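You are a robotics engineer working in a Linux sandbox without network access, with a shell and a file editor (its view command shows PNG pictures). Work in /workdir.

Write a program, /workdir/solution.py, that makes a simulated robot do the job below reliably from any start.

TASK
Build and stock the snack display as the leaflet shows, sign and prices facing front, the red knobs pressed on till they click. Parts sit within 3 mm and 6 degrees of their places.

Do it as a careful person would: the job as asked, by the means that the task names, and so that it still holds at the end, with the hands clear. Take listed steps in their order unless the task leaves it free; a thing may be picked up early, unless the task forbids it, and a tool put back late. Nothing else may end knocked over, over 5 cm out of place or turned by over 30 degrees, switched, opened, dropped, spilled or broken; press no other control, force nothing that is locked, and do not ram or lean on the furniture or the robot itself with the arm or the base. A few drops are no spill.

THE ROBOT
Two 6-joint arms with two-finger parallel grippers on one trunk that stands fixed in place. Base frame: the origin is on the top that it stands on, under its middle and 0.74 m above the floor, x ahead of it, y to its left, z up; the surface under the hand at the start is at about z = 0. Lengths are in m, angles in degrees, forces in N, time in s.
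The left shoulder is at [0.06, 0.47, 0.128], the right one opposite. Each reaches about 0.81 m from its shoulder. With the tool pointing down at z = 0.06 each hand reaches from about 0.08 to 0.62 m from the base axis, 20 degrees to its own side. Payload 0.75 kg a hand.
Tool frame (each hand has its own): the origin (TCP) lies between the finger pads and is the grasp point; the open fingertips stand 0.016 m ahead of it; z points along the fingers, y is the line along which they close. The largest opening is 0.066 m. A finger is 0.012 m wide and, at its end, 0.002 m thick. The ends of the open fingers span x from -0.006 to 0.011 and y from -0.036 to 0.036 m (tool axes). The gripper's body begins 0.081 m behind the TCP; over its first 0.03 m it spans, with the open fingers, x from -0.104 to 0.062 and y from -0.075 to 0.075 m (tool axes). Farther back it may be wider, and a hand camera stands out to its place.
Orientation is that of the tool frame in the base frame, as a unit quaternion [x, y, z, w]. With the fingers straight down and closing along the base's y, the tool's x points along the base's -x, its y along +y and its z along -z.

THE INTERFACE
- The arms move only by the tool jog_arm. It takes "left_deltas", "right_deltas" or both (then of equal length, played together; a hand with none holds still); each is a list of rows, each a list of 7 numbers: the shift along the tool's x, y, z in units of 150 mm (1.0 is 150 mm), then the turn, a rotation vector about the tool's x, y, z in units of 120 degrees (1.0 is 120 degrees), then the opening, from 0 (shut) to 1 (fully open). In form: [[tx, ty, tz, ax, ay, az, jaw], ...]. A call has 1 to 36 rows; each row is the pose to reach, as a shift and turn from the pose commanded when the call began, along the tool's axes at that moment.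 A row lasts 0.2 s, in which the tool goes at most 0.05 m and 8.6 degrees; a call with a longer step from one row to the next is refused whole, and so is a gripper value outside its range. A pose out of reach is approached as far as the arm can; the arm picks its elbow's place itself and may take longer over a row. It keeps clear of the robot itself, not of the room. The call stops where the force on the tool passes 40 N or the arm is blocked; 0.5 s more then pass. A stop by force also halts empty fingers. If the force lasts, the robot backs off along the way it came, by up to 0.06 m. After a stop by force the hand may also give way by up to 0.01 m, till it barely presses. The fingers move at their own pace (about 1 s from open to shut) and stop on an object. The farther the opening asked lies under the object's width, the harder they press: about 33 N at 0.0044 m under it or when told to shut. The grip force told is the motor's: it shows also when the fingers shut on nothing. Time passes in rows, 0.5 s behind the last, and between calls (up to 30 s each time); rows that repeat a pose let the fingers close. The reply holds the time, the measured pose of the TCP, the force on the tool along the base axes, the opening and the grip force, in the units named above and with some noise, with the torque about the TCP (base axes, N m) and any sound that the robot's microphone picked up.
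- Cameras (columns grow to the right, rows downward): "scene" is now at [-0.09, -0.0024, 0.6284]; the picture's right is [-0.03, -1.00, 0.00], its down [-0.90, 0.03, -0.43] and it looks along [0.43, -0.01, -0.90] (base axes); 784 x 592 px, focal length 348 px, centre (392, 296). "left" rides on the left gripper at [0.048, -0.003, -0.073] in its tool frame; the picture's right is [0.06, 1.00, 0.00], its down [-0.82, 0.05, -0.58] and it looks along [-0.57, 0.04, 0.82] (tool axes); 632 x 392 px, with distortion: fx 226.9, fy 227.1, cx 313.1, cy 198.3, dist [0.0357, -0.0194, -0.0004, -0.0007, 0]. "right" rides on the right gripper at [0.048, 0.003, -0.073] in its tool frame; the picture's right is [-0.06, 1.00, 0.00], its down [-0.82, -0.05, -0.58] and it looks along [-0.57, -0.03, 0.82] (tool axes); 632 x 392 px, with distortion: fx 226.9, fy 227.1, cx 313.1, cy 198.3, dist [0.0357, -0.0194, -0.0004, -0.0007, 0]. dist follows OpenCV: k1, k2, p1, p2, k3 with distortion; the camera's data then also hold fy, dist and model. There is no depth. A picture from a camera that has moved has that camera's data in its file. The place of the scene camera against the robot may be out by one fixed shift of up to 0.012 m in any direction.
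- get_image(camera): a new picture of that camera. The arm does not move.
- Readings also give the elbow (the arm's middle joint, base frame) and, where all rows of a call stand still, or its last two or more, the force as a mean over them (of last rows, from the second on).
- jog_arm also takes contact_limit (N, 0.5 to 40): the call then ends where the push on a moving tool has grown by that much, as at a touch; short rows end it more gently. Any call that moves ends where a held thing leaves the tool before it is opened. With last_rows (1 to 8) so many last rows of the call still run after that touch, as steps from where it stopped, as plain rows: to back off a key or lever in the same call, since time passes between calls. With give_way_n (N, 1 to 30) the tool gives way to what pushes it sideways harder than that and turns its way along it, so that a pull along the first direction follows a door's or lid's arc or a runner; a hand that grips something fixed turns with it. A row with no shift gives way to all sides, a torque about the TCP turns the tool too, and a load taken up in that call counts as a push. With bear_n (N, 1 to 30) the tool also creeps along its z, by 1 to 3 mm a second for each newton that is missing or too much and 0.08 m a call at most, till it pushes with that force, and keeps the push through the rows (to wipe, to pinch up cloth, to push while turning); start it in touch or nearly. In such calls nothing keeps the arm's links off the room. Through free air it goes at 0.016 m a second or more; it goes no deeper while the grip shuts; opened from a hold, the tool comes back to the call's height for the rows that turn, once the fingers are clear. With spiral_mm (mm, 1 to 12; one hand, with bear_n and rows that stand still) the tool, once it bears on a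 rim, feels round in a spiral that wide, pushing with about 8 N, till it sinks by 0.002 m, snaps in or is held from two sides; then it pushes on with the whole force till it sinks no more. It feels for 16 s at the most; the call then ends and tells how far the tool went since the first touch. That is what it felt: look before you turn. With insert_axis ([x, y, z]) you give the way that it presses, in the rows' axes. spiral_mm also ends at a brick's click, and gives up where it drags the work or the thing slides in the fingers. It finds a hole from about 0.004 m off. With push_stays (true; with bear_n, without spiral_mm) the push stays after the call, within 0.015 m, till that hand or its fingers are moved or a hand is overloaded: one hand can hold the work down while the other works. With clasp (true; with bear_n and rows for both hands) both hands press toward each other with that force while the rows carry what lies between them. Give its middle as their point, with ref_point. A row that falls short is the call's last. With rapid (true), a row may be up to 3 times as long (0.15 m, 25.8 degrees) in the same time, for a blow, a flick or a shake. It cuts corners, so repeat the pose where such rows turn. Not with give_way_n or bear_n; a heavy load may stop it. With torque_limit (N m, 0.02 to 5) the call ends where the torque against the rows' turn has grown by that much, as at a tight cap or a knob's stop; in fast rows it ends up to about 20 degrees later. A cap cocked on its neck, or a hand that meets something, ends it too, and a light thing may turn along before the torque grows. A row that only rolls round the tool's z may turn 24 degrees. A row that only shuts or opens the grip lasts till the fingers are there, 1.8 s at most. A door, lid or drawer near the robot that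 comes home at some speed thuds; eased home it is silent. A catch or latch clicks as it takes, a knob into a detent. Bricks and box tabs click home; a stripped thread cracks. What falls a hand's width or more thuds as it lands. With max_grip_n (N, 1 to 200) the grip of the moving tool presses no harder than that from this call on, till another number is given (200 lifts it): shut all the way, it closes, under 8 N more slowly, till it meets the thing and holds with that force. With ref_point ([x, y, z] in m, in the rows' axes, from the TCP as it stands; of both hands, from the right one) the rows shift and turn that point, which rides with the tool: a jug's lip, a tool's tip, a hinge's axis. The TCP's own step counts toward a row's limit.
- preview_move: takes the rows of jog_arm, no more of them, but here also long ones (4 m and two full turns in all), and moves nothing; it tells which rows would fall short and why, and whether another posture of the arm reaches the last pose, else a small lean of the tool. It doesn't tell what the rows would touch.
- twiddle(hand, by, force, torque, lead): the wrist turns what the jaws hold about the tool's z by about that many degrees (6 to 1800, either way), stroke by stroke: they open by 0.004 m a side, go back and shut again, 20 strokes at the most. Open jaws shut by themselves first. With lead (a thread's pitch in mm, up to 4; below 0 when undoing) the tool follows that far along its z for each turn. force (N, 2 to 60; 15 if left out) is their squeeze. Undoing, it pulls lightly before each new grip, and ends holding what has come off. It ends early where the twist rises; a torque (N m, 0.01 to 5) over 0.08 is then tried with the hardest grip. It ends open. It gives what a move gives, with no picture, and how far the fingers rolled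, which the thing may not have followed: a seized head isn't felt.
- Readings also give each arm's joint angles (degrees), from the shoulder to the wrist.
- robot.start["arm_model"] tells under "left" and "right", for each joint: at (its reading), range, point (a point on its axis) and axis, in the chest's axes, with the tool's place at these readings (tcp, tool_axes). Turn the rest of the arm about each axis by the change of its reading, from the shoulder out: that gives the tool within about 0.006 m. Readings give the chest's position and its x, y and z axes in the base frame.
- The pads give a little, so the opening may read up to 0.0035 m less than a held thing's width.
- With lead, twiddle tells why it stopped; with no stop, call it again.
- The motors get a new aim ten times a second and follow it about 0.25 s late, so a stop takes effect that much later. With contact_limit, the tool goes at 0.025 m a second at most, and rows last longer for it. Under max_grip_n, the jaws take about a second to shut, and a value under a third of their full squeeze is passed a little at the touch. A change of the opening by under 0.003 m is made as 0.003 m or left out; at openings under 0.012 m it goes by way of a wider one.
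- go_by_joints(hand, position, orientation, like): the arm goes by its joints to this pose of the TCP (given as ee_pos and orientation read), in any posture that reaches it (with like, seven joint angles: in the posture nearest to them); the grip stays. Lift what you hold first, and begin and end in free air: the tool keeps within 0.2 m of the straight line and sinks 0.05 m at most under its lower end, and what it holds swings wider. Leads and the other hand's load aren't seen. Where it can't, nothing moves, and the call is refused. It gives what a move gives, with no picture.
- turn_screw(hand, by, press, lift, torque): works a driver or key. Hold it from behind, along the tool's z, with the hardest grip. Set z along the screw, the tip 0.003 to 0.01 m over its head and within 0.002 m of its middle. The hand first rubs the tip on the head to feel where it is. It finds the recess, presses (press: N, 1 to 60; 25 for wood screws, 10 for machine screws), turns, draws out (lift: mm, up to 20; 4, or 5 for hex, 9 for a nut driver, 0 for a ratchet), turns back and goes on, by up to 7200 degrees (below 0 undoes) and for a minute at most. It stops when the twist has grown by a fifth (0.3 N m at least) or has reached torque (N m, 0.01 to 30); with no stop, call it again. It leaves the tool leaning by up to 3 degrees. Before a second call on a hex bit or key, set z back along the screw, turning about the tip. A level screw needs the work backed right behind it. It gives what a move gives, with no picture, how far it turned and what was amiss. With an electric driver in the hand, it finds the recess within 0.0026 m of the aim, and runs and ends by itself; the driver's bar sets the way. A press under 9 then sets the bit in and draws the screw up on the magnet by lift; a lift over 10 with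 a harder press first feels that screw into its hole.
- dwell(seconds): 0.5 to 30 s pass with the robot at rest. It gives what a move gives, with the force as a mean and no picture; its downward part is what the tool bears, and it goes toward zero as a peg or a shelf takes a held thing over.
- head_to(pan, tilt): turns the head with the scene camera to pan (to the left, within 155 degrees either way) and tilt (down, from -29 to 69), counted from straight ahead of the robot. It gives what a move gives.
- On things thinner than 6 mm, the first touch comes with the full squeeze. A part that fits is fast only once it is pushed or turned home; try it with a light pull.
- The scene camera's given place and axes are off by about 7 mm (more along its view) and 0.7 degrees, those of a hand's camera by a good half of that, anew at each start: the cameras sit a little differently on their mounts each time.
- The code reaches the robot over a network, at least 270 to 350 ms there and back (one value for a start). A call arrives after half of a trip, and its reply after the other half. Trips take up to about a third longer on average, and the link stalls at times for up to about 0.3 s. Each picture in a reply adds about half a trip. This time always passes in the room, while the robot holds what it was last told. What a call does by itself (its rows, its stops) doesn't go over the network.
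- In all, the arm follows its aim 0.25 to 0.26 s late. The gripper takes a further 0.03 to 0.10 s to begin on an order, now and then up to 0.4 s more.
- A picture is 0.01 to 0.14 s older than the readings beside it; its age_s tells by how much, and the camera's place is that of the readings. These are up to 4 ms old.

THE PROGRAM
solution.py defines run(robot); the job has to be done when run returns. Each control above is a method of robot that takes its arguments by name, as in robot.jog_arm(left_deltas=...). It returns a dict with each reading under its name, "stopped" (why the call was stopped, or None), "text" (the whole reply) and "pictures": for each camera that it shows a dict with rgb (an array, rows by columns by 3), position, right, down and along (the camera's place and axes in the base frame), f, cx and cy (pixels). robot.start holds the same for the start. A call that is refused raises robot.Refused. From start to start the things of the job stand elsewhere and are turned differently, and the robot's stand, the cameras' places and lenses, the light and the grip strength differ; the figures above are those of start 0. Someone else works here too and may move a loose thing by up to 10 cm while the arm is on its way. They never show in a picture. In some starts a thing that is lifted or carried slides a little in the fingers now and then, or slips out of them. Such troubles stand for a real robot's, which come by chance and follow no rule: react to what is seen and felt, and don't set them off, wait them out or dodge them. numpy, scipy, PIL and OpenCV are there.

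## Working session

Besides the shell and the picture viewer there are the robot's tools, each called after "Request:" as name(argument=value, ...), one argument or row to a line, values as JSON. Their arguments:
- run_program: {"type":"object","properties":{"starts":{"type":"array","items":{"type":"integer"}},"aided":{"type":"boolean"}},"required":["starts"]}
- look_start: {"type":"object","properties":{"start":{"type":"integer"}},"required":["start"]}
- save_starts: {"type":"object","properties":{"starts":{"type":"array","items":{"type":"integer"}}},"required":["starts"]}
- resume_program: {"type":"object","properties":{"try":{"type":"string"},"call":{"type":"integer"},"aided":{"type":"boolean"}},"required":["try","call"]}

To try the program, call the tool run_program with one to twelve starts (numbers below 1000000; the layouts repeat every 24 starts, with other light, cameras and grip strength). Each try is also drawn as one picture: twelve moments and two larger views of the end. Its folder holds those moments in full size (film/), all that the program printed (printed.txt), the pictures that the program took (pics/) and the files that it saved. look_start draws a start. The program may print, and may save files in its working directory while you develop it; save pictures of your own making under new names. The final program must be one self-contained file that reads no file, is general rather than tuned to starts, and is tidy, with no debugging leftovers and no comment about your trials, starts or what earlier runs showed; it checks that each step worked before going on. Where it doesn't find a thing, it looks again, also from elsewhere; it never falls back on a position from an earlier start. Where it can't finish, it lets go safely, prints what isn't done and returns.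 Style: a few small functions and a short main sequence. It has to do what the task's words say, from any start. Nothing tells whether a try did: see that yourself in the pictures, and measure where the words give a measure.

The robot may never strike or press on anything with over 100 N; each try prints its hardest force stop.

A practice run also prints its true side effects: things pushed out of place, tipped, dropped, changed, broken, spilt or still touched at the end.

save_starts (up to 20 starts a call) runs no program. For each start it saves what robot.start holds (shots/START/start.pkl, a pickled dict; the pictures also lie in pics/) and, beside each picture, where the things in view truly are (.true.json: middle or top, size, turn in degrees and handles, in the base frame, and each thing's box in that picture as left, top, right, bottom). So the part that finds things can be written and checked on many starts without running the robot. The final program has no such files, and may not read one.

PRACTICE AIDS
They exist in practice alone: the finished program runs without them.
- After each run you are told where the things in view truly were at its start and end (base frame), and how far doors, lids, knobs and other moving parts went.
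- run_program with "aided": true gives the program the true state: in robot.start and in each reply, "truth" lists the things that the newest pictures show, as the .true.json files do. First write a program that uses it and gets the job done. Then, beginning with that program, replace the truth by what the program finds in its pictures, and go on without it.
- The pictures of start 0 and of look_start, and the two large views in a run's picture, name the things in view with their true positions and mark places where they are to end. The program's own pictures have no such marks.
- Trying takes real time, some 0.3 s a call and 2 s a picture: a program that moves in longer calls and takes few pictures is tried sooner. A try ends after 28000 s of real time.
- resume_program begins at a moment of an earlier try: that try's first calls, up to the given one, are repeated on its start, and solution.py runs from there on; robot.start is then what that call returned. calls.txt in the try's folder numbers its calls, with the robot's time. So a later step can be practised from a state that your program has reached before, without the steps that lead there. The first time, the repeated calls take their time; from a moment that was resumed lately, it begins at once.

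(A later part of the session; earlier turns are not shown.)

```bash
cd /workdir; sed -n '119,212p' runs/028_start61/log.txt | grep -v "vote\|File\|\^\^\|r = f\|approached\|backed" | sed 's/probed //; s/, / /g; s/   */ /g' | cut -c1-170 | tail -62
```

```text
 189 570.0 roll [2.3,1.8,8.3] [0.3,0.3,1.7] [-0.8,0.4,-0.1] [-1.2,-0.6,-1.5] [-1.7,0.3,-2.1]
 189 570.0 [-3.3 0.2 -0.3 -0.3 0.9 0.4] F [3.6 6.1 0.4] rolled False
 190 574.4 [3.8 2.8 14.9 12.5 -12.5 -0.3] F [5.4 9.2 1.0] lined up False
 192 576.2 look plinth:ok(e0.92 p1.00 s0 n107 d0.7/0.1) mast:ok(e0.72 p0.29 s0 n180 d0.8/0.3)
 192 576.2 [-1.7 2.9 8.2 12.6 -12.2 0.4] F [5.6 8.9 0.1] lined up False
 194 579.7 look plinth:ok(e0.91 p1.00 s0 n112 d0.3/0.0) mast:ok(e0.72 p0.37 s0 n180 d0.2/0.1)
 194 579.7 [0.9 2.2 8.0 12.5 -12.4 -0.0] F [4.6 8.3 0.3] lined up True
 200 587.9 look plinth:ok(e0.91 p1.00 s1 n87 d0.9/0.2) mast:ok(e0.78 p0.11 s1 n171 d0.9/0.2)
 200 587.9 roll [1.9,1.6,6.4] [-0.1,1.0,2.4] [-1.1,-1.2,0.1] [-0.8,-0.9,-1.5] [-1.9,-1.0,-1.9]
 200 587.9 [-3.2 -1.3 -0.1 -0.4 0.4 0.6] F [2.4 4.9 0.4] rolled False
 201 592.7 [3.0 1.8 15.4 12.6 -12.9 0.0] F [5.4 9.0 0.6] lined up False
 203 594.4 look plinth:ok(e0.92 p1.00 s0 n105 d0.7/0.1) mast:ok(e0.73 p0.31 s0 n177 d0.9/0.3)
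 203 594.4 [-1.0 2.6 9.3 12.4 -11.7 0.1] F [5.8 8.8 0.9] lined up False
 205 597.4 look plinth:ok(e0.92 p1.00 s0 n107 d0.2/0.0) mast:ok(e0.74 p0.35 s0 n177 d0.1/0.0)
 205 597.4 [-0.0 2.3 8.9 12.3 -12.5 0.2] F [6.0 8.8 0.0] lined up False
 207 600.3 look plinth:ok(e0.91 p1.00 s0 n111 d0.3/0.0) mast:ok(e0.74 p0.36 s0 n177 d0.1/0.0)
 207 600.3 [0.2 2.5 10.5 12.5 -12.5 0.3] F [5.4 8.7 0.0] lined up False
 213 608.1 look plinth:ok(e0.93 p1.00 s1 n84 d1.0/0.2) mast:ok(e0.79 p0.13 s1 n171 d0.6/0.0)
 213 608.1 roll [1.8,1.3,5.8] [0.8,-0.7,2.5] [-1.3,-0.9,-0.5] [-2.0,-1.0,-1.4] [-1.6,-0.6,-2.1]
 213 608.1 [-3.4 -0.8 -0.1 -0.5 0.4 0.1] F [3.8 5.4 0.9] rolled False
 214 613.0 [2.1 2.3 14.4 12.5 -12.7 -0.3] F [5.9 9.4 1.2] lined up False
 216 614.6 look plinth:ok(e0.91 p1.00 s1 n111 d0.9/0.1) mast:ok(e0.73 p0.34 s0 n177 d0.9/0.3)
 216 614.6 [-1.0 2.9 9.5 12.6 -12.1 0.4] F [6.8 7.8 -0.2] lined up False
 218 618.1 look plinth:ok(e0.91 p1.00 s1 n115 d0.4/0.0) mast:ok(e0.73 p0.32 s0 n178 d0.2/0.0)
 218 618.1 [1.8 2.8 9.9 12.5 -12.8 0.1] F [5.5 9.8 0.2] lined up True
 224 626.1 look plinth:ok(e0.86 p1.00 s0 n87 d0.5/0.2) mast:ok(e0.80 p0.10 s1 n172 d0.6/0.3)
 224 626.1 roll [0.5,1.6,7.6] [1.8,-0.1,2.6] [-0.0,-1.5,-1.2] [-0.8,-1.8,-2.1] [-0.6,-1.8,-2.9]
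 224 626.1 [-2.9 -2.1 -1.1 -0.7 0.9 -0.0] F [3.0 5.7 1.2] rolled False
 225 630.7 [3.0 2.4 13.7 12.5 -12.6 -0.2] F [4.8 9.1 0.8] lined up False
 227 632.3 look plinth:ok(e0.93 p1.00 s1 n116 d0.7/0.1) mast:ok(e0.72 p0.34 s0 n175 d0.8/0.4)
 227 632.3 [0.4 2.2 8.1 12.4 -12.3 0.3] F [5.8 9.0 0.7] lined up False
 229 635.8 look plinth:ok(e0.93 p1.00 s0 n115 d0.2/0.0) mast:ok(e0.72 p0.31 s0 n174 d0.4/0.0)
 229 635.8 [0.1 2.8 9.8 12.5 -12.3 -0.0] F [6.3 8.5 0.1] lined up False
 231 639.2 look plinth:ok(e0.94 p1.00 s0 n112 d0.2/0.0) mast:ok(e0.73 p0.32 s0 n174 d0.1/0.1)
 231 639.2 [-0.6 2.6 10.5 12.3 -12.3 -0.1] F [6.1 8.9 1.1] lined up False
 237 647.3 look plinth:ok(e0.90 p1.00 s0 n92 d0.5/0.2) mast:ok(e0.81 p0.12 s0 n174 d0.2/0.1)
 237 647.3 roll [0.9,0.8,6.2] [1.3,0.4,2.0] [0.7,-1.2,-0.3] [-0.6,-0.7,-0.8] [-1.4,-0.3,-1.6]
 237 647.3 [-3.2 -0.4 -0.3 -0.5 0.5 0.4] F [2.9 5.5 0.8] rolled False
 238 651.8 [0.4 3.5 14.9 18.1 0.2 0.2] F [3.8 10.1 -0.2] lined up False
 240 653.5 look plinth:ok(e0.89 p1.00 s1 n140 d0.4/0.2) mast:ok(e0.78 p0.13 s0 n173 d1.0/0.4)
 240 653.5 [-2.2 3.5 8.3 17.9 0.3 -0.1] F [3.4 9.1 -0.7] lined up True
 245 659.5 look plinth:ok(e0.83 p1.00 s0 n95 d0.2/0.1) mast:ok(e0.77 p0.19 s0 n172 d0.3/0.1)
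 245 659.5 roll [0.1,1.7,5.8] [-2.4,0.4,2.0] [-2.0,-0.6,0.5] [-1.2,-0.0,-0.0]
 245 659.5 [-4.1 -0.4 1.3 3.9 0.5 0.2] F [3.4 7.0 0.9] rolled False
 246 664.0 [-0.2 4.6 15.8 18.2 -0.0 -0.1] F [4.1 9.3 -0.9] lined up False
 248 665.7 look plinth:ok(e0.92 p1.00 s0 n132 d0.2/0.1) mast:ok(e0.81 p0.13 s0 n172 d0.2/0.0)
 248 665.7 [-3.5 3.6 10.0 17.8 0.2 -0.1] F [3.8 9.1 -0.6] lined up False
 250 668.7 look plinth:ok(e0.90 p1.00 s0 n134 d0.2/0.1) mast:ok(e0.81 p0.14 s0 n173 d0.2/0.0)
 250 668.7 [-1.5 4.1 9.4 17.9 0.1 -0.1] F [4.1 9.7 0.1] lined up True
 256 676.1 look plinth:ok(e0.90 p1.00 s1 n87 d0.7/0.2) mast:ok(e0.77 p0.11 s2 n175 d1.4/0.6)
 256 676.1 roll [-1.0,1.1,7.0] [-0.6,1.9,1.8] [-0.4,0.2,-0.0] [-0.4,0.0,-0.5] [-1.9,-1.2,-1.1]
 256 676.1 [-2.8 -0.2 -0.0 -0.3 -0.1 0.8] F [3.3 5.4 2.2] rolled False
 256 676.1 TROUBLE in run : the mast does not go in
 256 676.1 recover
 257 680.2 glance
 258 680.2 look
 260 690.7 glance
 261 690.7 look
 261 690.7 set down
 263 696.3 look mast:ok(e0.77 p0.82 s1 n170 d1.1/0.6)
 266 702.7 grip 32.0 -> 32.0 0.1 tool moved [-0.4 -0.2 -1.6]
 268 705.0 look mast:ok(e0.75 p0.97 s1 n189 d1.1/0.2)
```

```bash
cd /workdir; sed -n '644,810p' runs/028_start61/log.txt | grep -v "vote\|File\|\^\^\|r = f\|approached\|backed" | sed 's/probed //; s/, / /g; s/   */ /g' | cut -c1-150
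```

```text
 685 1525.5 ===== lower green bag
 685 1525.5 glance
 686 1525.5 look
 686 1525.5 sits [-0.2 0.2 -1.3 -0.2 0.3 0.3] True
 686 1525.5 pick green bag [104. -77. 40.] right w52@0,60 lean-40 cost6.4 to [ 0.39 -0.18]
 688 1533.4 grip 66.0 -> 66.0 0.0 tool moved [0.1 0.7 3. ]
 690 1538.8 look green_bag:ok(e0.91 p0.85 s3 n155 d1.2/0.2)
 692 1541.7 look green_bag:ok(e0.90 p0.97 s1 n186 d0.5/0.1)
 694 1547.4 grip 0.0 -> 48.4 8.0 tool moved [0. 0.3 0.3]
 696 1549.5 look green_bag:ok(e0.70 p0.92 s5 n209 d3.1/1.5)
 696 1549.5 in hand [-0.2 3.9 -0.6 1.7 0.2 0. ]
 696 1549.5 set down
 698 1555.9 look green_bag:ok(e0.82 p0.93 s20 n211 d2.8/1.9)
 701 1563.0 grip 66.0 -> 66.0 0.0 tool moved [-0.5 -1.7 -3.1]
 703 1565.3 look green_bag:ok(e0.83 p0.98 s1 n193 d1.0/0.2)
 703 1565.3 pick green bag [ 391. -178. 40.] right w52@0,76 lean-20 cost3.6
 705 1571.3 grip 66.0 -> 66.0 0.1 tool moved [ 0.2 -0. 0.2]
 707 1573.8 look green_bag:ok(e0.87 p0.99 s3 n155 d1.4/0.1)
 710 1581.5 grip 0.0 -> 48.6 3.2 tool moved [ 0.2 -0.5 -0.2]
 712 1583.6 look green_bag:ok(e0.83 p0.98 s7 n158 d1.9/0.5)
 712 1583.6 in hand [-0.5 1.5 -0.4 -0.4 0.3 0.1]
 712 1583.6 insert [-4.5 4.5 5.9 3.3 1.5 0. ]
 714 1592.6 look plinth:ok(e0.92 p0.99 s1 n131 d0.2/0.1) shelf:ok(e0.82 p0.71 s5 n505 d0.9/0.7) green_bag:ok(e0.84 p0.96 s1 n157 d0.6/0.2)
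 714 1592.6 [-8.1 4.2 32.3 3.7 2.4 -0.4] F [1.6 2.0 1.0] came over
 715 1596.2 [-3.6 5.6 2.7 4.2 0.9 0.1] F [5.1 10.6 1.5] lined up False
 717 1597.8 look plinth:ok(e0.83 p0.93 s0 n126 d0.2/0.0) shelf:ok(e0.88 p1.00 s0 n247 d0.4/0.2) green_bag:ok(e0.85 p0.98 s0 n123 d0.6/0.3)
 717 1597.8 [-5.0 4.7 4.9 3.1 1.6 0.2] F [6.3 11.3 1.6] lined up True
 723 1605.5 look plinth:ok(e0.82 p0.97 s1 n151 d0.3/0.1) shelf:ok(e0.89 p1.00 s0 n170 d0.2/0.1) green_bag:ok(e0.85 p0.94 s1 n109 d0.6/0.1)
 723 1605.5 roll [-3.0,2.9,2.6] [-0.9,0.5,1.0] [1.0,-1.4,-1.3] [1.5,-2.4,-1.6] [1.6,-2.1,-1.3]
 723 1605.5 [0.7 -1.1 -1.5 -0.5 0.1 0.1] F [4.9 9.2 3.8] rolled False
 724 1609.5 [-4.3 4.4 23.4 2.7 1.8 0.2] F [4.4 8.9 2.6] lined up False
 726 1611.3 look plinth:ok(e0.90 p0.95 s1 n132 d0.3/0.0) shelf:ok(e0.80 p1.00 s0 n341 d0.3/0.0) green_bag:ok(e0.85 p0.96 s0 n131 d0.7/0.6)
 726 1611.3 [-5.7 4.5 6.0 3.9 1.7 0.1] F [4.8 8.3 1.4] lined up True
 732 1619.1 look plinth:ok(e0.94 p0.98 s0 n107 d0.3/0.1) shelf:unseen green_bag:ok(e0.82 p0.95 s7 n96 d2.0/1.1)
 732 1619.1 roll [-4.0,4.6,-1.5] [-0.5,1.1,-1.6] [0.3,-1.6,-2.3] [0.3,-2.9,-2.3] [0.6,-2.6,-2.1]
 732 1619.1 [-0.3 -0.5 -1.5 -0.1 0.1 -0.0] F [4.7 8.8 4.7] rolled False
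 733 1623.0 [5.4 4.3 20.8 2.7 -1.2 -0.0] F [5.5 6.4 0.7] lined up False
 735 1624.8 look plinth:ok(e0.75 p0.88 s0 n137 d0.3/0.0) shelf:ok(e0.89 p1.00 s0 n235 d0.4/0.2) green_bag:ok(e0.84 p0.98 s3 n122 d2.3/1.6)
 735 1624.8 [5.3 6.2 4.7 4.7 -1.6 0.2] F [3.1 6.9 0.5] lined up False
 737 1628.0 look plinth:ok(e0.80 p0.94 s0 n136 d0.2/0.0) shelf:ok(e0.91 p1.00 s0 n160 d0.3/0.1) green_bag:ok(e0.86 p0.98 s1 n105 d0.7/0.6)
 737 1628.0 [4.7 5.2 -0.3 4.0 -1.7 0.1] F [4.6 9.5 2.6] lined up False
 739 1631.2 look plinth:ok(e0.89 p0.95 s0 n133 d0.1/0.0) shelf:ok(e0.89 p0.96 s0 n95 d0.1/0.0) green_bag:ok(e0.85 p0.95 s0 n97 d0.6/0.5)
 739 1631.2 [5.7 5.7 -0.5 3.3 -1.9 0.3] F [5.5 9.4 1.3] lined up False
 745 1638.8 look plinth:unseen shelf:unseen green_bag:ok(e0.84 p0.96 s1 n82 d0.7/0.1)
 745 1638.8 roll [-0.1,2.2,3.6] [2.1,2.3,-0.3] [-0.5,-0.2,-0.7] [-0.4,-0.9,-0.8] [-0.5,-0.9,-0.9]
 745 1638.8 [-1.3 -1.0 -0.9 -0.5 0.2 -0.3] F [5.6 8.2 3.6] rolled False
 746 1642.3 [4.9 4.9 23.1 2.8 -1.3 0.1] F [3.7 6.2 1.6] lined up False
 748 1644.2 look plinth:ok(e0.92 p0.95 s0 n127 d0.4/0.1) shelf:ok(e0.89 p0.68 s0 n94 d0.2/0.1) green_bag:ok(e0.79 p0.96 s0 n97 d0.5/0.4)
 748 1644.2 [3.8 7.4 0.1 4.1 -1.7 -0.4] F [4.1 7.0 1.2] lined up False
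 750 1647.5 look plinth:ok(e0.89 p0.91 s0 n134 d0.1/0.0) shelf:ok(e0.88 p0.98 s0 n100 d0.2/0.1) green_bag:ok(e0.80 p0.96 s1 n101 d1.0/0.6)
 750 1647.5 [4.4 6.9 0.5 4.3 -1.5 0.2] F [5.2 9.3 1.4] lined up False
 752 1650.8 look plinth:ok(e0.84 p0.94 s0 n144 d0.1/0.0) shelf:ok(e0.80 p0.99 s0 n157 d0.2/0.2) green_bag:ok(e0.84 p0.94 s0 n104 d0.5/0.2)
 752 1650.8 [5.8 5.0 1.7 3.8 -1.7 -0.0] F [5.8 10.1 1.4] lined up False
 757 1657.2 look plinth:ok(e0.75 p0.44 s1 n60 d0.1/0.2) shelf:unseen green_bag:ok(e0.85 p0.93 s0 n88 d0.4/0.2)
 757 1657.2 roll [3.8,2.7,2.7] [0.1,1.1,-0.2] [-1.5,-1.8,-0.5] [-1.7,-2.0,-0.6]
 757 1657.2 [-2.3 -1.9 -0.9 0.5 -0.1 0.2] F [6.5 8.7 3.7] rolled False
 758 1660.6 [-6.0 3.6 27.5 2.2 2.2 0.4] F [4.2 5.9 1.9] lined up False
 760 1662.5 look plinth:ok(e0.77 p0.91 s0 n145 d0.1/0.1) shelf:ok(e0.91 p1.00 s1 n206 d0.7/0.2) green_bag:ok(e0.83 p0.95 s2 n121 d2.1/1.6)
 760 1662.5 [-5.1 6.7 7.4 4.8 1.3 -0.1] F [3.0 6.4 2.1] lined up False
 762 1665.5 look plinth:ok(e0.95 p0.93 s0 n104 d0.3/0.0) shelf:unseen green_bag:ok(e0.80 p0.91 s1 n96 d0.4/0.4)
 762 1665.5 [-5.8 6.0 0.3 4.2 1.5 -0.1] F [5.0 8.3 3.8] lined up False
 764 1668.6 look plinth:ok(e0.96 p0.95 s0 n63 d0.1/0.1) shelf:unseen green_bag:ok(e0.83 p0.91 s0 n90 d0.3/0.1)
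 764 1668.6 [-5.6 5.6 0.1 3.7 1.7 0.0] F [5.2 8.9 2.6] lined up False
 770 1676.0 look plinth:unseen shelf:unseen green_bag:ok(e0.82 p0.89 s2 n81 d0.7/0.2)
 770 1676.0 roll [-4.4,4.5,0.8] [-1.9,1.8,0.0] [-1.2,-0.8,-0.7] [0.3,-2.1,-1.1] [0.0,-2.7,-0.7]
 770 1676.0 [-0.7 -2.8 -1.0 -0.8 0.0 -0.2] F [4.0 8.6 4.1] rolled False
 771 1680.0 [-5.1 4.5 11.7 10.4 4.5 -0.2] F [6.6 12.7 1.0] lined up False
 773 1681.6 look plinth:ok(e0.91 p0.95 s0 n143 d0.2/0.1) shelf:ok(e0.76 p0.78 s0 n562 d0.5/0.1) green_bag:ok(e0.84 p0.98 s24 n181 d8.0/5.7) green_bag:
 773 1681.6 [-5.6 12.7 8.4 15.4 4.2 -0.4] F [6.7 10.9 2.2] lined up False
 775 1685.2 look plinth:ok(e0.80 p0.97 s0 n149 d0.1/0.0) shelf:ok(e0.89 p1.00 s0 n275 d0.2/0.1) green_bag:ok(e0.81 p0.99 s5 n144 d0.9/0.3)
 775 1685.2 [-4.8 5.7 10.4 10.4 4.3 0.0] F [5.4 9.7 1.2] lined up True
 780 1691.8 look plinth:unseen shelf:unseen green_bag:ok(e0.81 p0.93 s0 n73 d0.8/0.3)
 780 1691.8 roll [-2.5,3.1,6.2] [-1.2,0.7,1.9] [-0.0,-0.9,1.0] [-0.0,-2.1,0.9]
 780 1691.8 [-0.9 -2.8 0.1 1.2 1.1 -0.0] F [4.7 6.8 1.1] rolled False
 780 1691.8 TROUBLE in run : the green bag has shifted in the fingers
 780 1691.8 recover
 781 1695.5 glance
 782 1695.5 look blue_bag:NO(e0.29 p0.78 s0 n37 d0.4/0.1)
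 783 1704.5 glance
 784 1704.5 look green_bag:NO(e0.34 p0.69 s0 n41 d0.0/0.0) blue_bag:NO(e0.36 p0.82 s2 n44 d0.6/0.2)
 784 1704.5 set down
 786 1710.2 look green_bag:ok(e0.79 p0.96 s2 n182 d0.8/1.0)
 789 1716.7 grip 66.0 -> 65.5 0.0 tool moved [-0.7 -1.6 -3.5]
 791 1718.8 look shelf:NO(e0.55 p0.00 s1 n101 d0.3/0.1) green_bag:ok(e0.91 p0.98 s2 n187 d2.0/0.3)
 791 1718.8 ===== lower green bag
 791 1718.8 glance
 792 1718.8 look green_bag:NO(e0.34 p0.69 s0 n41 d0.0/0.0) blue_bag:NO(e0.39 p0.83 s2 n44 d0.7/0.3)
 792 1718.8 sits [-0.5 -0.1 -2.5 -0.5 0.1 0.1] True
 792 1718.8 pick green bag [ 411. -170. 40.] right w52@0,76 lean-20 cost5.7
 794 1727.5 grip 66.0 -> 65.5 0.1 tool moved [ 0. -0. 0.1]
 796 1730.2 look green_bag:ok(e0.90 p0.91 s1 n151 d0.7/0.1)
 798 1736.4 grip 0.0 -> 48.4 3.3 tool moved [-0.2 0.1 0.4]
 800 1738.4 look green_bag:ok(e0.90 p0.84 s5 n160 d1.5/0.4)
 800 1738.4 in hand [ 0.2 1.2 -0.1 -0.5 -0.2 0. ]
 800 1738.4 insert [-4.5 4.5 5.9 3.3 1.5 0. ]
 802 1747.4 look plinth:ok(e0.93 p0.93 s0 n135 d0.1/0.1) shelf:ok(e0.83 p0.74 s1 n497 d0.8/0.2) green_bag:ok(e0.83 p0.96 s3 n158 d0.9/0.3) green_bag:N
 802 1747.4 [-6.5 4.1 34.7 3.6 2.4 0.3] F [-5.3 -9.0 -3.5] came over
 803 1750.6 [-3.0 4.2 0.8 4.2 1.0 -0.0] F [7.1 11.2 1.2] lined up False
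 805 1752.5 look plinth:ok(e0.82 p0.90 s0 n123 d0.1/0.0) shelf:ok(e0.89 p1.00 s0 n234 d0.4/0.1) green_bag:ok(e0.86 p0.98 s1 n120 d0.8/0.6)
 805 1752.5 [-5.5 5.4 4.9 3.0 1.5 0.1] F [6.4 9.9 1.8] lined up True
 811 1760.2 look plinth:ok(e0.86 p0.94 s0 n151 d0.4/0.1) shelf:ok(e0.74 p0.98 s5 n154 d0.8/0.1) green_bag:ok(e0.87 p0.98 s1 n102 d0.7/0.1)
 811 1760.2 roll [-2.6,2.9,4.3] [-1.4,1.2,-1.2] [0.6,-1.6,-1.1] [0.8,-3.1,-1.4] [0.5,-3.0,-1.1]
 811 1760.2 [-0.2 -1.8 -1.7 -1.1 -0.0 -0.2] F [4.2 9.1 3.9] rolled False
 812 1764.4 [-4.9 3.8 24.7 2.1 1.6 0.0] F [3.4 7.3 1.9] lined up False
 814 1766.3 look plinth:ok(e0.88 p0.91 s2 n124 d0.5/0.1) shelf:ok(e0.87 p1.00 s2 n289 d0.9/0.1) green_bag:ok(e0.86 p0.99 s1 n129 d1.1/0.9)
 814 1766.3 [-5.9 5.4 2.6 4.6 1.4 -0.3] F [5.2 8.0 0.6] lined up False
 816 1769.5 look plinth:ok(e0.77 p0.93 s0 n122 d0.2/0.0) shelf:ok(e0.90 p1.00 s1 n225 d0.4/0.1) green_bag:ok(e0.85 p0.94 s1 n116 d0.7/0.5)
 816 1769.5 [-5.5 5.4 -1.4 3.9 1.7 -0.0] F [5.9 9.8 3.5] lined up False
 818 1773.0 look plinth:ok(e0.74 p0.94 s0 n121 d0.2/0.1) shelf:ok(e0.91 p1.00 s1 n207 d0.5/0.1) green_bag:ok(e0.87 p0.92 s0 n111 d0.5/0.5)
 818 1773.0 [-4.0 6.1 -1.1 3.3 1.2 0.1] F [6.1 11.0 0.7] lined up False
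 824 1780.7 look plinth:ok(e0.94 p0.94 s0 n102 d0.2/0.0) shelf:unseen green_bag:ok(e0.87 p0.93 s2 n92 d1.3/0.7)
 824 1780.7 roll [-2.1,3.9,3.9] [-1.6,0.8,-1.1] [-1.2,-1.5,-1.4] [-0.7,-1.7,-1.6] [-0.8,-1.7,-1.4]
 824 1780.7 [-1.5 -0.2 -1.4 -0.3 0.2 -0.6] F [4.8 8.0 4.2] rolled False
 825 1784.4 [2.6 4.6 20.1 2.5 -1.0 -0.3] F [5.2 7.9 2.9] lined up False
 827 1786.0 look plinth:ok(e0.82 p0.95 s0 n135 d0.2/0.0) shelf:ok(e0.89 p1.00 s0 n250 d0.3/0.2) green_bag:ok(e0.85 p0.98 s2 n130 d1.9/1.6)
 827 1786.0 [3.2 6.1 9.3 4.7 -1.4 0.1] F [4.0 8.1 2.1] lined up False
 829 1789.1 look plinth:ok(e0.85 p0.91 s1 n127 d0.4/0.0) shelf:ok(e0.77 p0.94 s1 n150 d0.3/0.1) green_bag:ok(e0.84 p0.97 s0 n98 d0.4/0.3)
 829 1789.1 [3.1 5.9 -0.9 3.5 -1.6 -0.0] F [5.6 9.8 2.6] lined up False
 831 1792.2 look plinth:ok(e0.78 p0.95 s0 n130 d0.1/0.0) shelf:ok(e0.92 p1.00 s0 n161 d0.3/0.1) green_bag:ok(e0.84 p0.96 s0 n105 d0.3/0.3)
 831 1792.2 [3.5 6.4 2.1 3.4 -1.6 0.1] F [5.2 9.4 1.6] lined up False
 837 1800.1 look plinth:unseen shelf:unseen green_bag:ok(e0.86 p0.92 s1 n80 d0.6/0.1)
 837 1800.1 roll [1.7,3.6,-0.3] [2.3,0.8,-0.4] [0.0,-1.6,-1.1] [-1.1,-2.4,-1.1] [-0.8,-1.9,-0.8]
 837 1800.1 [-1.4 -1.6 -0.9 -0.9 0.2 -0.3] F [6.2 9.3 3.0] rolled False
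 838 1803.7 [3.1 4.7 25.1 2.4 -0.9 -0.1] F [3.2 6.4 2.5] lined up False
 840 1805.5 look plinth:ok(e0.75 p0.91 s0 n135 d0.1/0.1) shelf:ok(e0.91 p1.00 s0 n206 d0.2/0.1) green_bag:ok(e0.81 p0.95 s3 n116 d2.6/1.9)
 840 1805.5 [3.1 7.5 3.0 5.3 -1.7 -0.3] F [4.2 7.6 1.3] lined up False
 842 1808.5 look plinth:ok(e0.85 p0.94 s0 n140 d0.2/0.0) shelf:ok(e0.76 p0.00 s0 n48 d0.1/0.1) green_bag:ok(e0.82 p0.92 s1 n97 d0.5/0.2)
 842 1808.5 [3.8 5.6 -0.7 4.1 -1.6 0.1] F [6.3 8.1 2.4] lined up False
 844 1811.6 look plinth:ok(e0.93 p0.95 s0 n104 d0.2/0.0) shelf:ok(e0.76 p0.83 s1 n16 d0.4/0.1) green_bag:ok(e0.83 p0.95 s1 n92 d0.7/0.6)
 844 1811.6 [5.4 5.9 0.7 3.2 -1.6 0.2] F [5.9 9.7 0.7] lined up False
 850 1818.8 look plinth:unseen shelf:unseen green_bag:ok(e0.82 p0.92 s2 n81 d1.0/0.3)
 850 1818.8 roll [2.6,1.2,5.4] [1.4,1.0,-0.8] [0.4,-0.7,-1.1] [-0.0,-1.7,-1.4] [-0.6,-2.2,-1.0]
 850 1818.8 [-1.1 -2.8 -1.2 -1.0 0.2 -0.4] F [5.5 9.0 5.1] rolled False
 851 1822.5 [-4.4 4.6 22.9 2.6 1.9 -0.0] F [3.9 6.4 1.8] lined up False
 853 1824.5 look plinth:ok(e0.96 p0.93 s0 n103 d0.4/0.0) shelf:unseen green_bag:ok(e0.80 p0.88 s2 n96 d2.2/1.3)
 853 1824.5 [-4.7 7.7 0.0 4.9 1.2 -0.2] F [4.1 8.6 2.2] lined up False
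 855 1827.7 look plinth:ok(e0.92 p0.91 s1 n103 d0.4/0.0) shelf:unseen green_bag:ok(e0.80 p0.93 s0 n94 d0.3/0.1)
 855 1827.7 [-4.8 5.9 -0.0 4.0 1.2 0.1] F [5.7 9.3 1.1] lined up False
 857 1830.8 look plinth:ok(e0.90 p0.83 s1 n144 d0.4/0.0) shelf:ok(e0.90 p0.96 s0 n87 d0.3/0.1) green_bag:ok(e0.80 p0.90 s0 n106 d0.3/0.3)
 857 1830.8 [-5.2 5.7 4.6 3.6 1.6 0.3] F [5.9 9.6 1.1] lined up True
 863 1838.5 look plinth:unseen shelf:unseen green_bag:ok(e0.90 p0.94 s3 n67 d0.9/0.1)
 863 1838.5 roll [-1.4,2.4,2.7] [-1.5,1.8,0.8] [-0.6,-0.7,-0.7] [-0.5,-0.9,-0.7] [-1.3,-2.9,-6.1]
 863 1838.5 [-1.3 -2.2 -7.6 -0.7 0.1 0.1] F [2.2 5.5 2.7] rolled True
 865 1841.2 look plinth:unseen shelf:unseen green_bag:unseen
 865 1841.2 [-3.4 -0.5 -15.8 -0.5 0.6 -0.1] F [5.0 6.6 6.2] sunk True
 865 1841.2 leave; in hand [ 0.2 -4.8 1.7 -5.6 -0.1 0.3]
 866 1843.8 grip 57.0 -> 57.2 0.0 tool moved [-1.2 -0.8 -0.2]
 868 1845.9 look plinth:ok(e0.92 p0.98 s1 n16 d0.2/0.2) green_bag:ok(e0.95 p0.46 s2 n34 d6.4/2.0)
 868 1845.9 sits [-0.5 0.3 -6.3 -1.5 -0.6 1.2] True
 868 1845.9 ===== lower pink bag
```

```bash
cd /workdir; sed -n '811,1020p' runs/028_start61/log.txt | grep -v "vote\|File\|\^\^\|r = f\|approached\|backed\|lined up\|grip \|glance" | sed 's/probed //; s/, / /g; s/   */ /g' | cut -c1-170 | grep -v "look plinth:ok[^N]*$"; ls runs/028_start61 | grep -v "^[ow][0-9]\|state"; ls runs/028_start61/film
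```

```text
 869 1845.9 look blue_bag:NO(e0.30 p0.80 s1 n37 d0.5/0.1)
 869 1845.9 sits [-0. 0.2 -2.2 -0.2 -0.1 0.5] True
 870 1856.4 pick pink bag [252. 182. 40.] left w52@0,76 lean-20 cost2.9
 873 1861.5 look header:NO(e0.68 p1.00 s40 n94 d3.2/0.5) pink_bag:ok(e0.88 p0.86 s3 n164 d0.7/0.5) green_bag:NO(e0.18 p0.17 s0 n88 d0.1/0.2)
 877 1869.7 look pink_bag:ok(e0.81 p0.96 s4 n174 d2.1/0.4)
 877 1869.7 in hand [-0.4 1.4 -0.3 0.2 0.1 0.1]
 877 1869.7 insert [-4.5 4.5 11.6 16.5 7.5 0. ]
 879 1877.0 look plinth:ok(e0.94 p0.80 s0 n18 d0.1/0.0) shelf:ok(e0.66 p0.93 s1 n330 d0.6/0.2) pink_bag:ok(e0.83 p0.60 s0 n173 d0.2/0.1) green_bag:NO(e0.23 p0.00 s2 n183 
 879 1877.0 [-46.7 -4.0 32.0 19.0 8.1 -0.3] F [-4.9 3.4 -1.6] came over
 882 1882.7 look plinth:unseen shelf:ok(e0.64 p0.89 s1 n384 d0.4/0.2) pink_bag:ok(e0.87 p0.61 s0 n172 d0.1/0.1) green_bag:NO(e0.07 p0.00 s2 n98 d0.7/0.2)
 887 1889.4 look plinth:ok(e0.93 p0.74 s0 n29 d0.1/0.1) shelf:ok(e0.62 p0.40 s0 n481 d0.3/0.1) pink_bag:ok(e0.77 p0.89 s2 n167 d1.2/0.8) green_bag:NO(e0.07 p0.00 s1 n96 d
 887 1889.4 roll [-2.3,3.7,8.5] [-1.5,-0.2,3.5] [-0.9,-1.7,2.6] [-1.2,-0.7,0.7]
 887 1889.4 [-0.9 -2.9 0.6 2.9 1.9 0.2] F [-3.6 4.8 2.6] rolled False
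 890 1895.6 look plinth:unseen shelf:ok(e0.60 p0.89 s0 n383 d0.2/0.1) pink_bag:ok(e0.84 p0.58 s1 n175 d0.4/0.5) green_bag:NO(e0.04 p0.02 s0 n94 d0.3/0.2)
 892 1899.3 look plinth:unseen shelf:ok(e0.62 p0.91 s0 n377 d0.2/0.0) pink_bag:ok(e0.86 p0.60 s0 n175 d0.1/0.1) green_bag:NO(e0.06 p0.02 s1 n99 d0.5/0.1)
 897 1906.2 look plinth:ok(e0.89 p0.66 s0 n27 d0.1/0.1) shelf:ok(e0.60 p0.36 s2 n500 d0.6/0.2) pink_bag:ok(e0.78 p0.89 s0 n173 d0.6/0.2) green_bag:NO(e0.06 p0.00 s0 n99 d
 897 1906.2 roll [-4.3,3.5,9.4] [-0.9,1.3,4.1] [-0.4,0.2,2.9] [-0.0,0.4,1.8]
 897 1906.2 [-0.0 -1.0 1.4 3.5 2.4 -0.1] F [-4.0 3.7 1.8] rolled False
 900 1912.9 look plinth:ok(e0.97 p0.95 s1 n32 d0.3/0.1) shelf:ok(e0.68 p0.64 s1 n426 d0.4/0.3) pink_bag:ok(e0.74 p0.99 s4 n173 d1.3/0.5) green_bag:NO(e0.30 p0.00 s11 n155
 902 1917.0 look plinth:ok(e0.95 p0.86 s0 n32 d0.1/0.0) shelf:ok(e0.69 p0.68 s0 n433 d0.2/0.0) pink_bag:ok(e0.77 p0.99 s0 n172 d0.3/0.1) green_bag:NO(e0.29 p0.00 s8 n150 
 908 1925.4 look plinth:ok(e0.92 p0.71 s1 n30 d0.2/0.2) shelf:ok(e0.64 p0.37 s2 n505 d0.8/0.2) pink_bag:ok(e0.83 p0.91 s6 n140 d2.0/0.9) green_bag:NO(e0.06 p0.00 s0 n105 
 908 1925.4 roll [-2.6,-4.2,1.7] [-0.9,-1.2,1.9] [1.1,0.9,-1.7] [0.3,1.6,-6.1] [0.3,0.7,-9.8]
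 908 1925.4 [0.5 -1.1 -8.8 -0.7 -0.0 -0.2] F [5.7 -6.2 0.4] rolled True
 910 1929.1 look plinth:ok(e0.90 p0.74 s0 n32 d0.1/0.1) shelf:ok(e0.61 p0.34 s0 n488 d0.3/0.1) pink_bag:ok(e0.85 p0.93 s1 n131 d1.0/0.3) green_bag:NO(e0.08 p0.00 s1 n79 d
 910 1929.1 [0.5 0.8 -16.2 0.5 -0.1 0.1] F [2.2 -2.0 1.4] sunk True
 910 1929.1 leave; in hand [ 0.3 -0.2 -0.3 -1.6 -0.5 0.2]
 913 1934.3 look plinth:ok(e0.93 p0.69 s0 n33 d0.0/0.0) pink_bag:ok(e0.87 p0.89 s1 n141 d1.1/0.8) green_bag:NO(e0.08 p0.00 s0 n89 d0.2/0.1)
 913 1934.3 sits [ 0.7 -0.4 0.6 0.7 0.1 -0.1] True
 913 1934.3 ===== lower blue bag
 914 1934.3 look pink_bag:NO(e0.39 p0.48 s0 n41 d0.0/0.0) green_bag:NO(e0.39 p0.00 s0 n39 d0.1/0.2) green_bag:NO(e0.36 p0.67 s0 n41 d0.0/0.0) blue_bag:NO(e0.41 p0.82 s1 n
 914 1934.3 sits [-0.3 0.1 -3.1 -0.3 -0. 0.1] True
 915 1942.1 pick blue bag [ 332. -128. 40.] right w52@0,76 lean-20 cost5.4
 918 1946.8 look blue_bag:ok(e0.84 p1.00 s2 n156 d1.0/0.3)
 922 1955.7 look blue_bag:ok(e0.73 p0.99 s2 n166 d2.2/1.0)
 922 1955.7 in hand [-0.7 1.8 -0.8 1. 0.5 0.1]
 922 1955.7 insert [-4.5 4.5 5.9 3.3 1.5 0. ]
 924 1964.2 look plinth:ok(e0.60 p0.48 s3 n147 d0.6/0.2) shelf:ok(e0.87 p0.38 s5 n427 d0.6/0.6) green_bag:NO(e0.10 p0.32 s1 n148 d0.1/0.5) blue_bag:ok(e0.86 p0.94 s3 n169
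 924 1964.2 [9.4 -10.1 27.5 4.3 2.2 -0.4] F [-0.1 -1.0 -0.8] came over
 927 1969.6 look plinth:okW(e0.76 p0.27 s2 n32 d2.9/0.7) shelf:ok(e0.88 p1.00 s0 n140 d0.4/0.1) green_bag:NO(e0.07 p0.00 s0 n106 d0.4/0.2) blue_bag:ok(e0.83 p0.93 s0 n165
 929 1973.2 look plinth:okW(e0.74 p0.27 s2 n36 d2.1/0.7) shelf:ok(e0.81 p0.96 s10 n260 d2.1/0.6) green_bag:NO(e0.18 p0.27 s14 n134 d1.3/1.3) blue_bag:ok(e0.85 p0.93 s0 n1
 931 1976.5 look plinth:okW(e0.84 p0.20 s1 n32 d1.4/0.6) shelf:ok(e0.84 p0.95 s6 n155 d1.6/0.6) green_bag:NO(e0.07 p0.12 s2 n122 d0.4/0.5) blue_bag:ok(e0.85 p0.93 s0 n169
 937 1984.7 look plinth:okW(e0.60 p0.46 s0 n23 d1.5/0.2) shelf:unseen green_bag:NO(e0.07 p0.19 s0 n82 d0.2/0.1) blue_bag:okW(e0.84 p0.97 s2 n114 d5.2/5.3)
 937 1984.7 roll [-4.2,3.9,1.2] [0.5,0.9,0.3] [0.9,-0.9,0.2] [0.8,-3.3,-3.1] [1.0,-1.5,-3.4]
 937 1984.7 [-0.3 3.4 -0.6 4.4 0.1 -0.4] F [3.7 9.2 3.3] rolled False
 940 1990.2 look plinth:ok(e0.88 p0.31 s0 n54 d0.2/0.1) shelf:ok(e0.86 p0.30 s1 n426 d0.6/0.2) green_bag:NO(e0.22 p0.33 s4 n153 d0.4/1.0) blue_bag:ok(e0.76 p0.91 s2 n177 
 942 1993.4 look plinth:ok(e0.80 p0.82 s0 n60 d0.2/0.1) shelf:ok(e0.85 p0.27 s0 n425 d0.2/0.1) green_bag:NO(e0.25 p0.32 s5 n146 d1.0/0.6) blue_bag:ok(e0.76 p0.88 s0 n177 
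 948 2001.2 look plinth:unseen shelf:unseen blue_bag:ok(e0.85 p0.93 s1 n93 d0.6/0.1)
 948 2001.2 roll [-3.6,4.2,0.2] [-1.2,1.4,1.2] [0.8,-0.2,-0.8] [1.2,-1.1,-0.9] [1.1,-2.2,-1.0]
 948 2001.2 [1.1 -1.6 -0.4 -0.5 -0.0 -0.2] F [3.2 8.7 3.7] rolled False
 951 2007.0 look plinth:ok(e0.69 p0.25 s0 n56 d0.1/0.1) shelf:ok(e0.79 p0.24 s1 n417 d0.6/0.1) green_bag:NO(e0.29 p0.22 s3 n134 d0.6/0.4) blue_bag:ok(e0.83 p0.96 s5 n180 
 953 2010.7 look plinth:ok(e0.57 p0.25 s0 n51 d0.2/0.0) shelf:ok(e0.82 p0.77 s0 n289 d0.2/0.1) green_bag:NO(e0.22 p0.31 s11 n149 d1.2/1.2) blue_bag:ok(e0.82 p0.96 s0 n179
 959 2018.8 look plinth:unseen shelf:unseen blue_bag:unseen
 959 2018.8 roll [4.0,3.7,6.3] [0.8,-0.2,1.3] [-0.0,-1.9,-1.3] [-0.5,-2.0,-3.9] [0.1,-2.1,-7.9]
 959 2018.8 [-0.1 -1.8 -8.0 -0.3 0.1 -0.2] F [3.2 7.0 -0.3] rolled True
 961 2022.0 look plinth:unseen shelf:unseen blue_bag:unseen
 963 2024.5 look plinth:unseen shelf:unseen blue_bag:unseen
 963 2024.5 [-1.5 -0.3 -16.1 -0.5 0.3 -0.3] F [1.1 4.2 1.6] sunk True
 963 2024.5 leave; in hand [-0.8 -3.8 2.9 -5.9 0.6 0.1]
 966 2029.2 look plinth:unseen green_bag:NO(e0.42 p0.83 s4 n87 d0.4/0.2) blue_bag:ok(e0.90 p0.99 s0 n71 d0.8/0.5)
 966 2029.2 sits [-0.2 -0.4 -0.4 0.7 -0.3 0.4] True
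 966 2029.2 ===== pink tag
 967 2029.2 look
 967 2029.2 sits [ 0.1 0.7 -0. -0.3 0. 0.1] True
 968 2038.5 pick pink tag [322. 167. 16.] left w36@0,38 lean-15 cost1.6
 971 2044.0 look green_bag:NO(e0.13 p0.47 s0 n94 d0.4/0.1) pink_tag:ok(e0.76 p0.50 s1 n81 d0.5/0.2)
 973 2047.9 look green_bag:NO(e0.07 p0.31 s0 n124 d0.1/0.1) pink_tag:ok(e0.77 p0.52 s0 n112 d0.2/0.1)
 977 2055.1 look green_bag:NO(e0.11 p0.27 s3 n101 d0.8/0.2) pink_tag:ok(e0.84 p0.41 s2 n91 d1.6/1.6)
 977 2055.1 in hand [-0.1 2. 1. 1.6 -0. 0.3]
 977 2055.1 insert [-3.8 3.8 10.5 22.5 10.5 0. ]
 979 2061.2 look plinth:ok(e0.51 p0.92 s1 n175 d0.5/0.2) shelf:NO(e0.53 p0.25 s1 n335 d0.5/0.1) pink_tag:ok(e0.77 p0.64 s1 n93 d0.1/0.5)
 979 2061.2 [-28.2 -0.3 63.9 25.6 12.1 -0.2] F [3.1 -1.6 0.5] came over
 982 2066.9 look plinth:NO(e0.39 p0.19 s1 n412 d0.3/0.0) pink_tag:ok(e0.82 p0.93 s0 n93 d0.1/0.1)
 983 2066.9 look green_bag:NO(e0.41 p0.00 s0 n37 d0.3/0.2) green_bag:NO(e0.35 p0.67 s0 n41 d0.0/0.0) blue_bag:NO(e0.41 p0.83 s0 n45 d0.2/0.1)
 989 2077.8 roll [-2.6,2.8,6.5] [-2.3,1.6,3.1] [-0.9,0.4,1.8] [0.1,1.4,-2.9] [-0.1,0.9,-8.3]
 989 2077.8 [0.0 -0.1 -8.8 -0.4 -0.1 0.1] F [-4.2 3.2 0.1] rolled True
 991 2080.5 [-0.6 0.2 -12.3 -0.2 -0.4 0.3] F [0.5 -0.7 6.4] sunk True
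 991 2080.5 leave; in hand [-0.1 1.7 0.8 0.9 -0.1 0.4]
 994 2086.6 look plinth:ok(e0.55 p0.11 s1 n449 d0.4/0.1) green_bag:NO(e0.15 p0.15 s8 n98 d1.1/0.4) pink_tag:ok(e0.94 p1.00 s0 n84 d0.5/0.5)
 994 2086.6 sits [-0.4 0.4 -0. 0.3 -0.4 -0.2] True
 994 2086.6 ===== green tag
 995 2086.6 look pink_bag:NO(e0.41 p0.48 s0 n41 d0.1/0.0) green_bag:NO(e0.39 p0.00 s0 n37 d0.3/0.2) green_bag:NO(e0.34 p0.67 s0 n41 d0.0/0.0) blue_bag:NO(e0.41 p0.83 s0 n
 995 2086.6 sits [ 0. -0.1 -1.6 -0.5 -0.3 0.3] True
 996 2096.3 pick green tag [ 412. -294. 16.] right w14@-6,30 lean-50 cost9.1 to [0.09 0.06]
 999 2102.0 look green_tag:ok(e0.87 p0.61 s1 n54 d1.0/0.2)
1001 2106.3 look green_tag:ok(e0.83 p0.60 s0 n81 d0.3/0.2) knob:NO(e0.50 p0.24 s1 n30 d0.6/0.1)
1006 2115.3 look green_tag:ok(e0.88 p0.78 s2 n80 d1.3/0.6)
1006 2115.3 in hand [ 1.3 0.1 1.3 0.4 -0.5 0.2]
1006 2115.3 set down
1008 2123.5 look green_tag:ok(e0.83 p0.69 s0 n80 d0.1/0.1)
1015 2135.7 look green_tag:ok(e0.83 p0.09 s4 n80 d1.5/0.6)
1016 2144.2 pick green tag [89. 60. 16.] left w36@0,31 lean-40 cost3.8
1019 2150.5 look green_tag:ok(e0.81 p0.77 s1 n76 d1.0/0.4)
1021 2154.3 look green_tag:ok(e0.78 p0.80 s1 n120 d0.7/0.4)
1025 2161.1 look green_tag:ok(e0.73 p0.72 s4 n110 d1.8/1.3)
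1025 2161.1 in hand [ 0. 1.4 0.3 1.4 -0.4 0.1]
1025 2161.1 insert [ 3.8 -3.8 10.5 -22.5 -10.5 0. ]
1027 2169.3 look plinth:ok(e0.62 p0.34 s0 n472 d0.4/0.1) green_bag:NO(e0.48 p0.00 s10 n86 d1.2/0.5) green_tag:ok(e0.66 p1.00 s0 n111 d0.1/0.2)
1027 2169.3 [5.1 -5.6 68.4 -24.7 -11.9 0.0] F [-0.3 0.4 -0.1] came over
1030 2176.4 look plinth:ok(e0.58 p0.30 s1 n523 d0.4/0.1) green_bag:NO(e0.15 p0.19 s2 n100 d0.5/0.3) green_tag:okW(e0.74 p0.99 s3 n113 d3.3/7.6)
1032 2180.6 look plinth:ok(e0.54 p0.37 s1 n414 d0.4/0.1) green_bag:NO(e0.16 p0.16 s9 n98 d1.3/0.4) green_tag:okWW(e0.69 p0.91 s2 n122 d8.3/6.2)
1034 2184.5 look plinth:ok(e0.46 p0.34 s1 n411 d0.3/0.1) green_bag:NO(e0.19 p0.16 s0 n65 d0.3/0.1) green_tag:okW(e0.53 p0.84 s2 n92 d2.1/2.4)
1036 2188.5 look plinth:ok(e0.52 p0.36 s0 n404 d0.2/0.1) green_bag:NO(e0.19 p0.19 s2 n66 d0.6/0.3) green_tag:ok(e0.51 p0.80 s2 n91 d0.9/0.8)
1036 2188.5 roll [1.9,1.5,21.2]
1036 2188.5 [1.5 1.2 21.0 -16.8 -7.7 0.3] F [-0.3 -4.3 38.9] rolled False
1036 2188.5 TROUBLE in run : the green tag has shifted in the fingers
1036 2188.5 recover
1038 2193.4 look green_bag:NO(e0.40 p0.00 s0 n37 d0.2/0.1) green_bag:NO(e0.35 p0.68 s0 n41 d0.1/0.0) blue_bag:NO(e0.40 p0.83 s0 n45 d0.2/0.1)
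1040 2199.6 look green_bag:NO(e0.39 p0.00 s0 n37 d0.2/0.1) green_bag:NO(e0.32 p0.68 s0 n41 d0.0/0.0) blue_bag:NO(e0.40 p0.83 s0 n45 d0.2/0.1)
1040 2199.6 set down
1042 2205.3 look green_tag:okW(e0.65 p0.64 s1 n85 d0.7/5.9)
1047 2214.6 look green_tag:ok(e0.52 p0.46 s8 n94 d5.1/0.4)
1047 2214.6 ===== green tag
1048 2214.6 look green_bag:NO(e0.39 p0.00 s0 n37 d0.2/0.2) green_bag:NO(e0.35 p0.67 s0 n41 d0.0/0.0) blue_bag:NO(e0.40 p0.82 s0 n45 d0.2/0.1)
1048 2214.6 sits [ 0.1 -0.2 -1.4 -0.5 -0.4 0.4] True
1048 2214.6 pick green tag [484. 264. 16.] left w36@0,38 lean10 cost1.9
1053 2234.8 look green_tag:ok(e0.42 p0.76 s3 n69 d2.1/0.5)
1055 2238.4 look green_tag:okW(e0.43 p0.66 s4 n99 d4.4/0.6)
1059 2247.4 TROUBLE in pick : the fingers shut on 0 mm which is not the green tag
1059 2247.4 recover
1062 2251.7 look green_bag:NO(e0.39 p0.00 s0 n37 d0.2/0.1) green_bag:NO(e0.33 p0.68 s0 n41 d0.0/0.0) blue_bag:NO(e0.41 p0.83 s0 n45 d0.2/0.1)
1064 2258.1 look green_bag:NO(e0.39 p0.00 s0 n37 d0.2/0.1) green_bag:NO(e0.34 p0.67 s0 n41 d0.0/0.0) blue_bag:NO(e0.40 p0.83 s0 n45 d0.2/0.1)
1064 2258.1 search green tag
1066 2262.7 look green_tag:okWW(e0.56 p0.72 s3 n74 d8.1/0.7)
1066 2262.7 detect green tag 0.95 [484. 258. 7.] up [-0. -1. 0.]
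1066 2262.7 ===== green tag
1067 2262.7 look green_bag:NO(e0.39 p0.00 s0 n37 d0.2/0.2) green_bag:NO(e0.33 p0.68 s0 n41 d0.0/0.0) blue_bag:NO(e0.40 p0.83 s0 n45 d0.2/0.1)
1067 2262.7 sits [ 0.3 -0.2 -0.2 -0.5 0. 0.4] True
1067 2262.7 TROUBLE in install : no hand can take the green tag
1067 2262.7 recover
1068 2262.7 look green_bag:NO(e0.39 p0.00 s0 n37 d0.2/0.2) green_bag:NO(e0.33 p0.67 s0 n41 d0.0/0.0) blue_bag:NO(e0.42 p0.83 s0 n45 d0.2/0.1)
1070 2272.6 look green_bag:NO(e0.39 p0.00 s0 n37 d0.3/0.2) green_bag:NO(e0.34 p0.68 s0 n41 d0.0/0.0)
calls.txt
film
film.png
follows.pkl
log.txt
pics
printed.txt
replies.txt
solution.py
00_0s.png
01_201s.png
02_691s.png
03_1092s.png
04_1696s.png
05_2031s.png
06_2266s.png
07_2280s.png
08_2288s.png
09_2292s.png
10_2297s.png
11_2300s.png
```

```bash
cd /workdir; cat exp/sheet.py; python exp/sheet.py 028_start61 863 865 868 873 879 982
```

```text
"""python exp/sheet.py DIR n1 n2 ... -> v/a.jpg (overlays side by side)"""
import sys,cv2,numpy as np,glob
d=sys.argv[1]; d=d if d.startswith('/') else '/workdir/runs/'+d
ims=[]
for n in sys.argv[2:]:
    im=cv2.imread(f'{d}/o{int(n):04d}.jpg'); k=len(sys.argv)-2
    w=1264 if k==1 else 800 if k<=4 else 632
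    im=cv2.resize(im,(w,int(w*392/632) if k>1 else int(w*im.shape[0]/im.shape[1])),interpolation=cv2.INTER_AREA); cv2.putText(im,n,(5,20),0,.7,(255,255,255),2); ims.append(im)
c=1 if len(ims)==1 else 2 if len(ims)<=4 else 3
while len(ims)%c: ims.append(ims[0]*0)
cv2.imwrite('/workdir/v/a.jpg',np.vstack([np.hstack(ims[i:i+c]) for i in range(0,len(ims),c)]))
```

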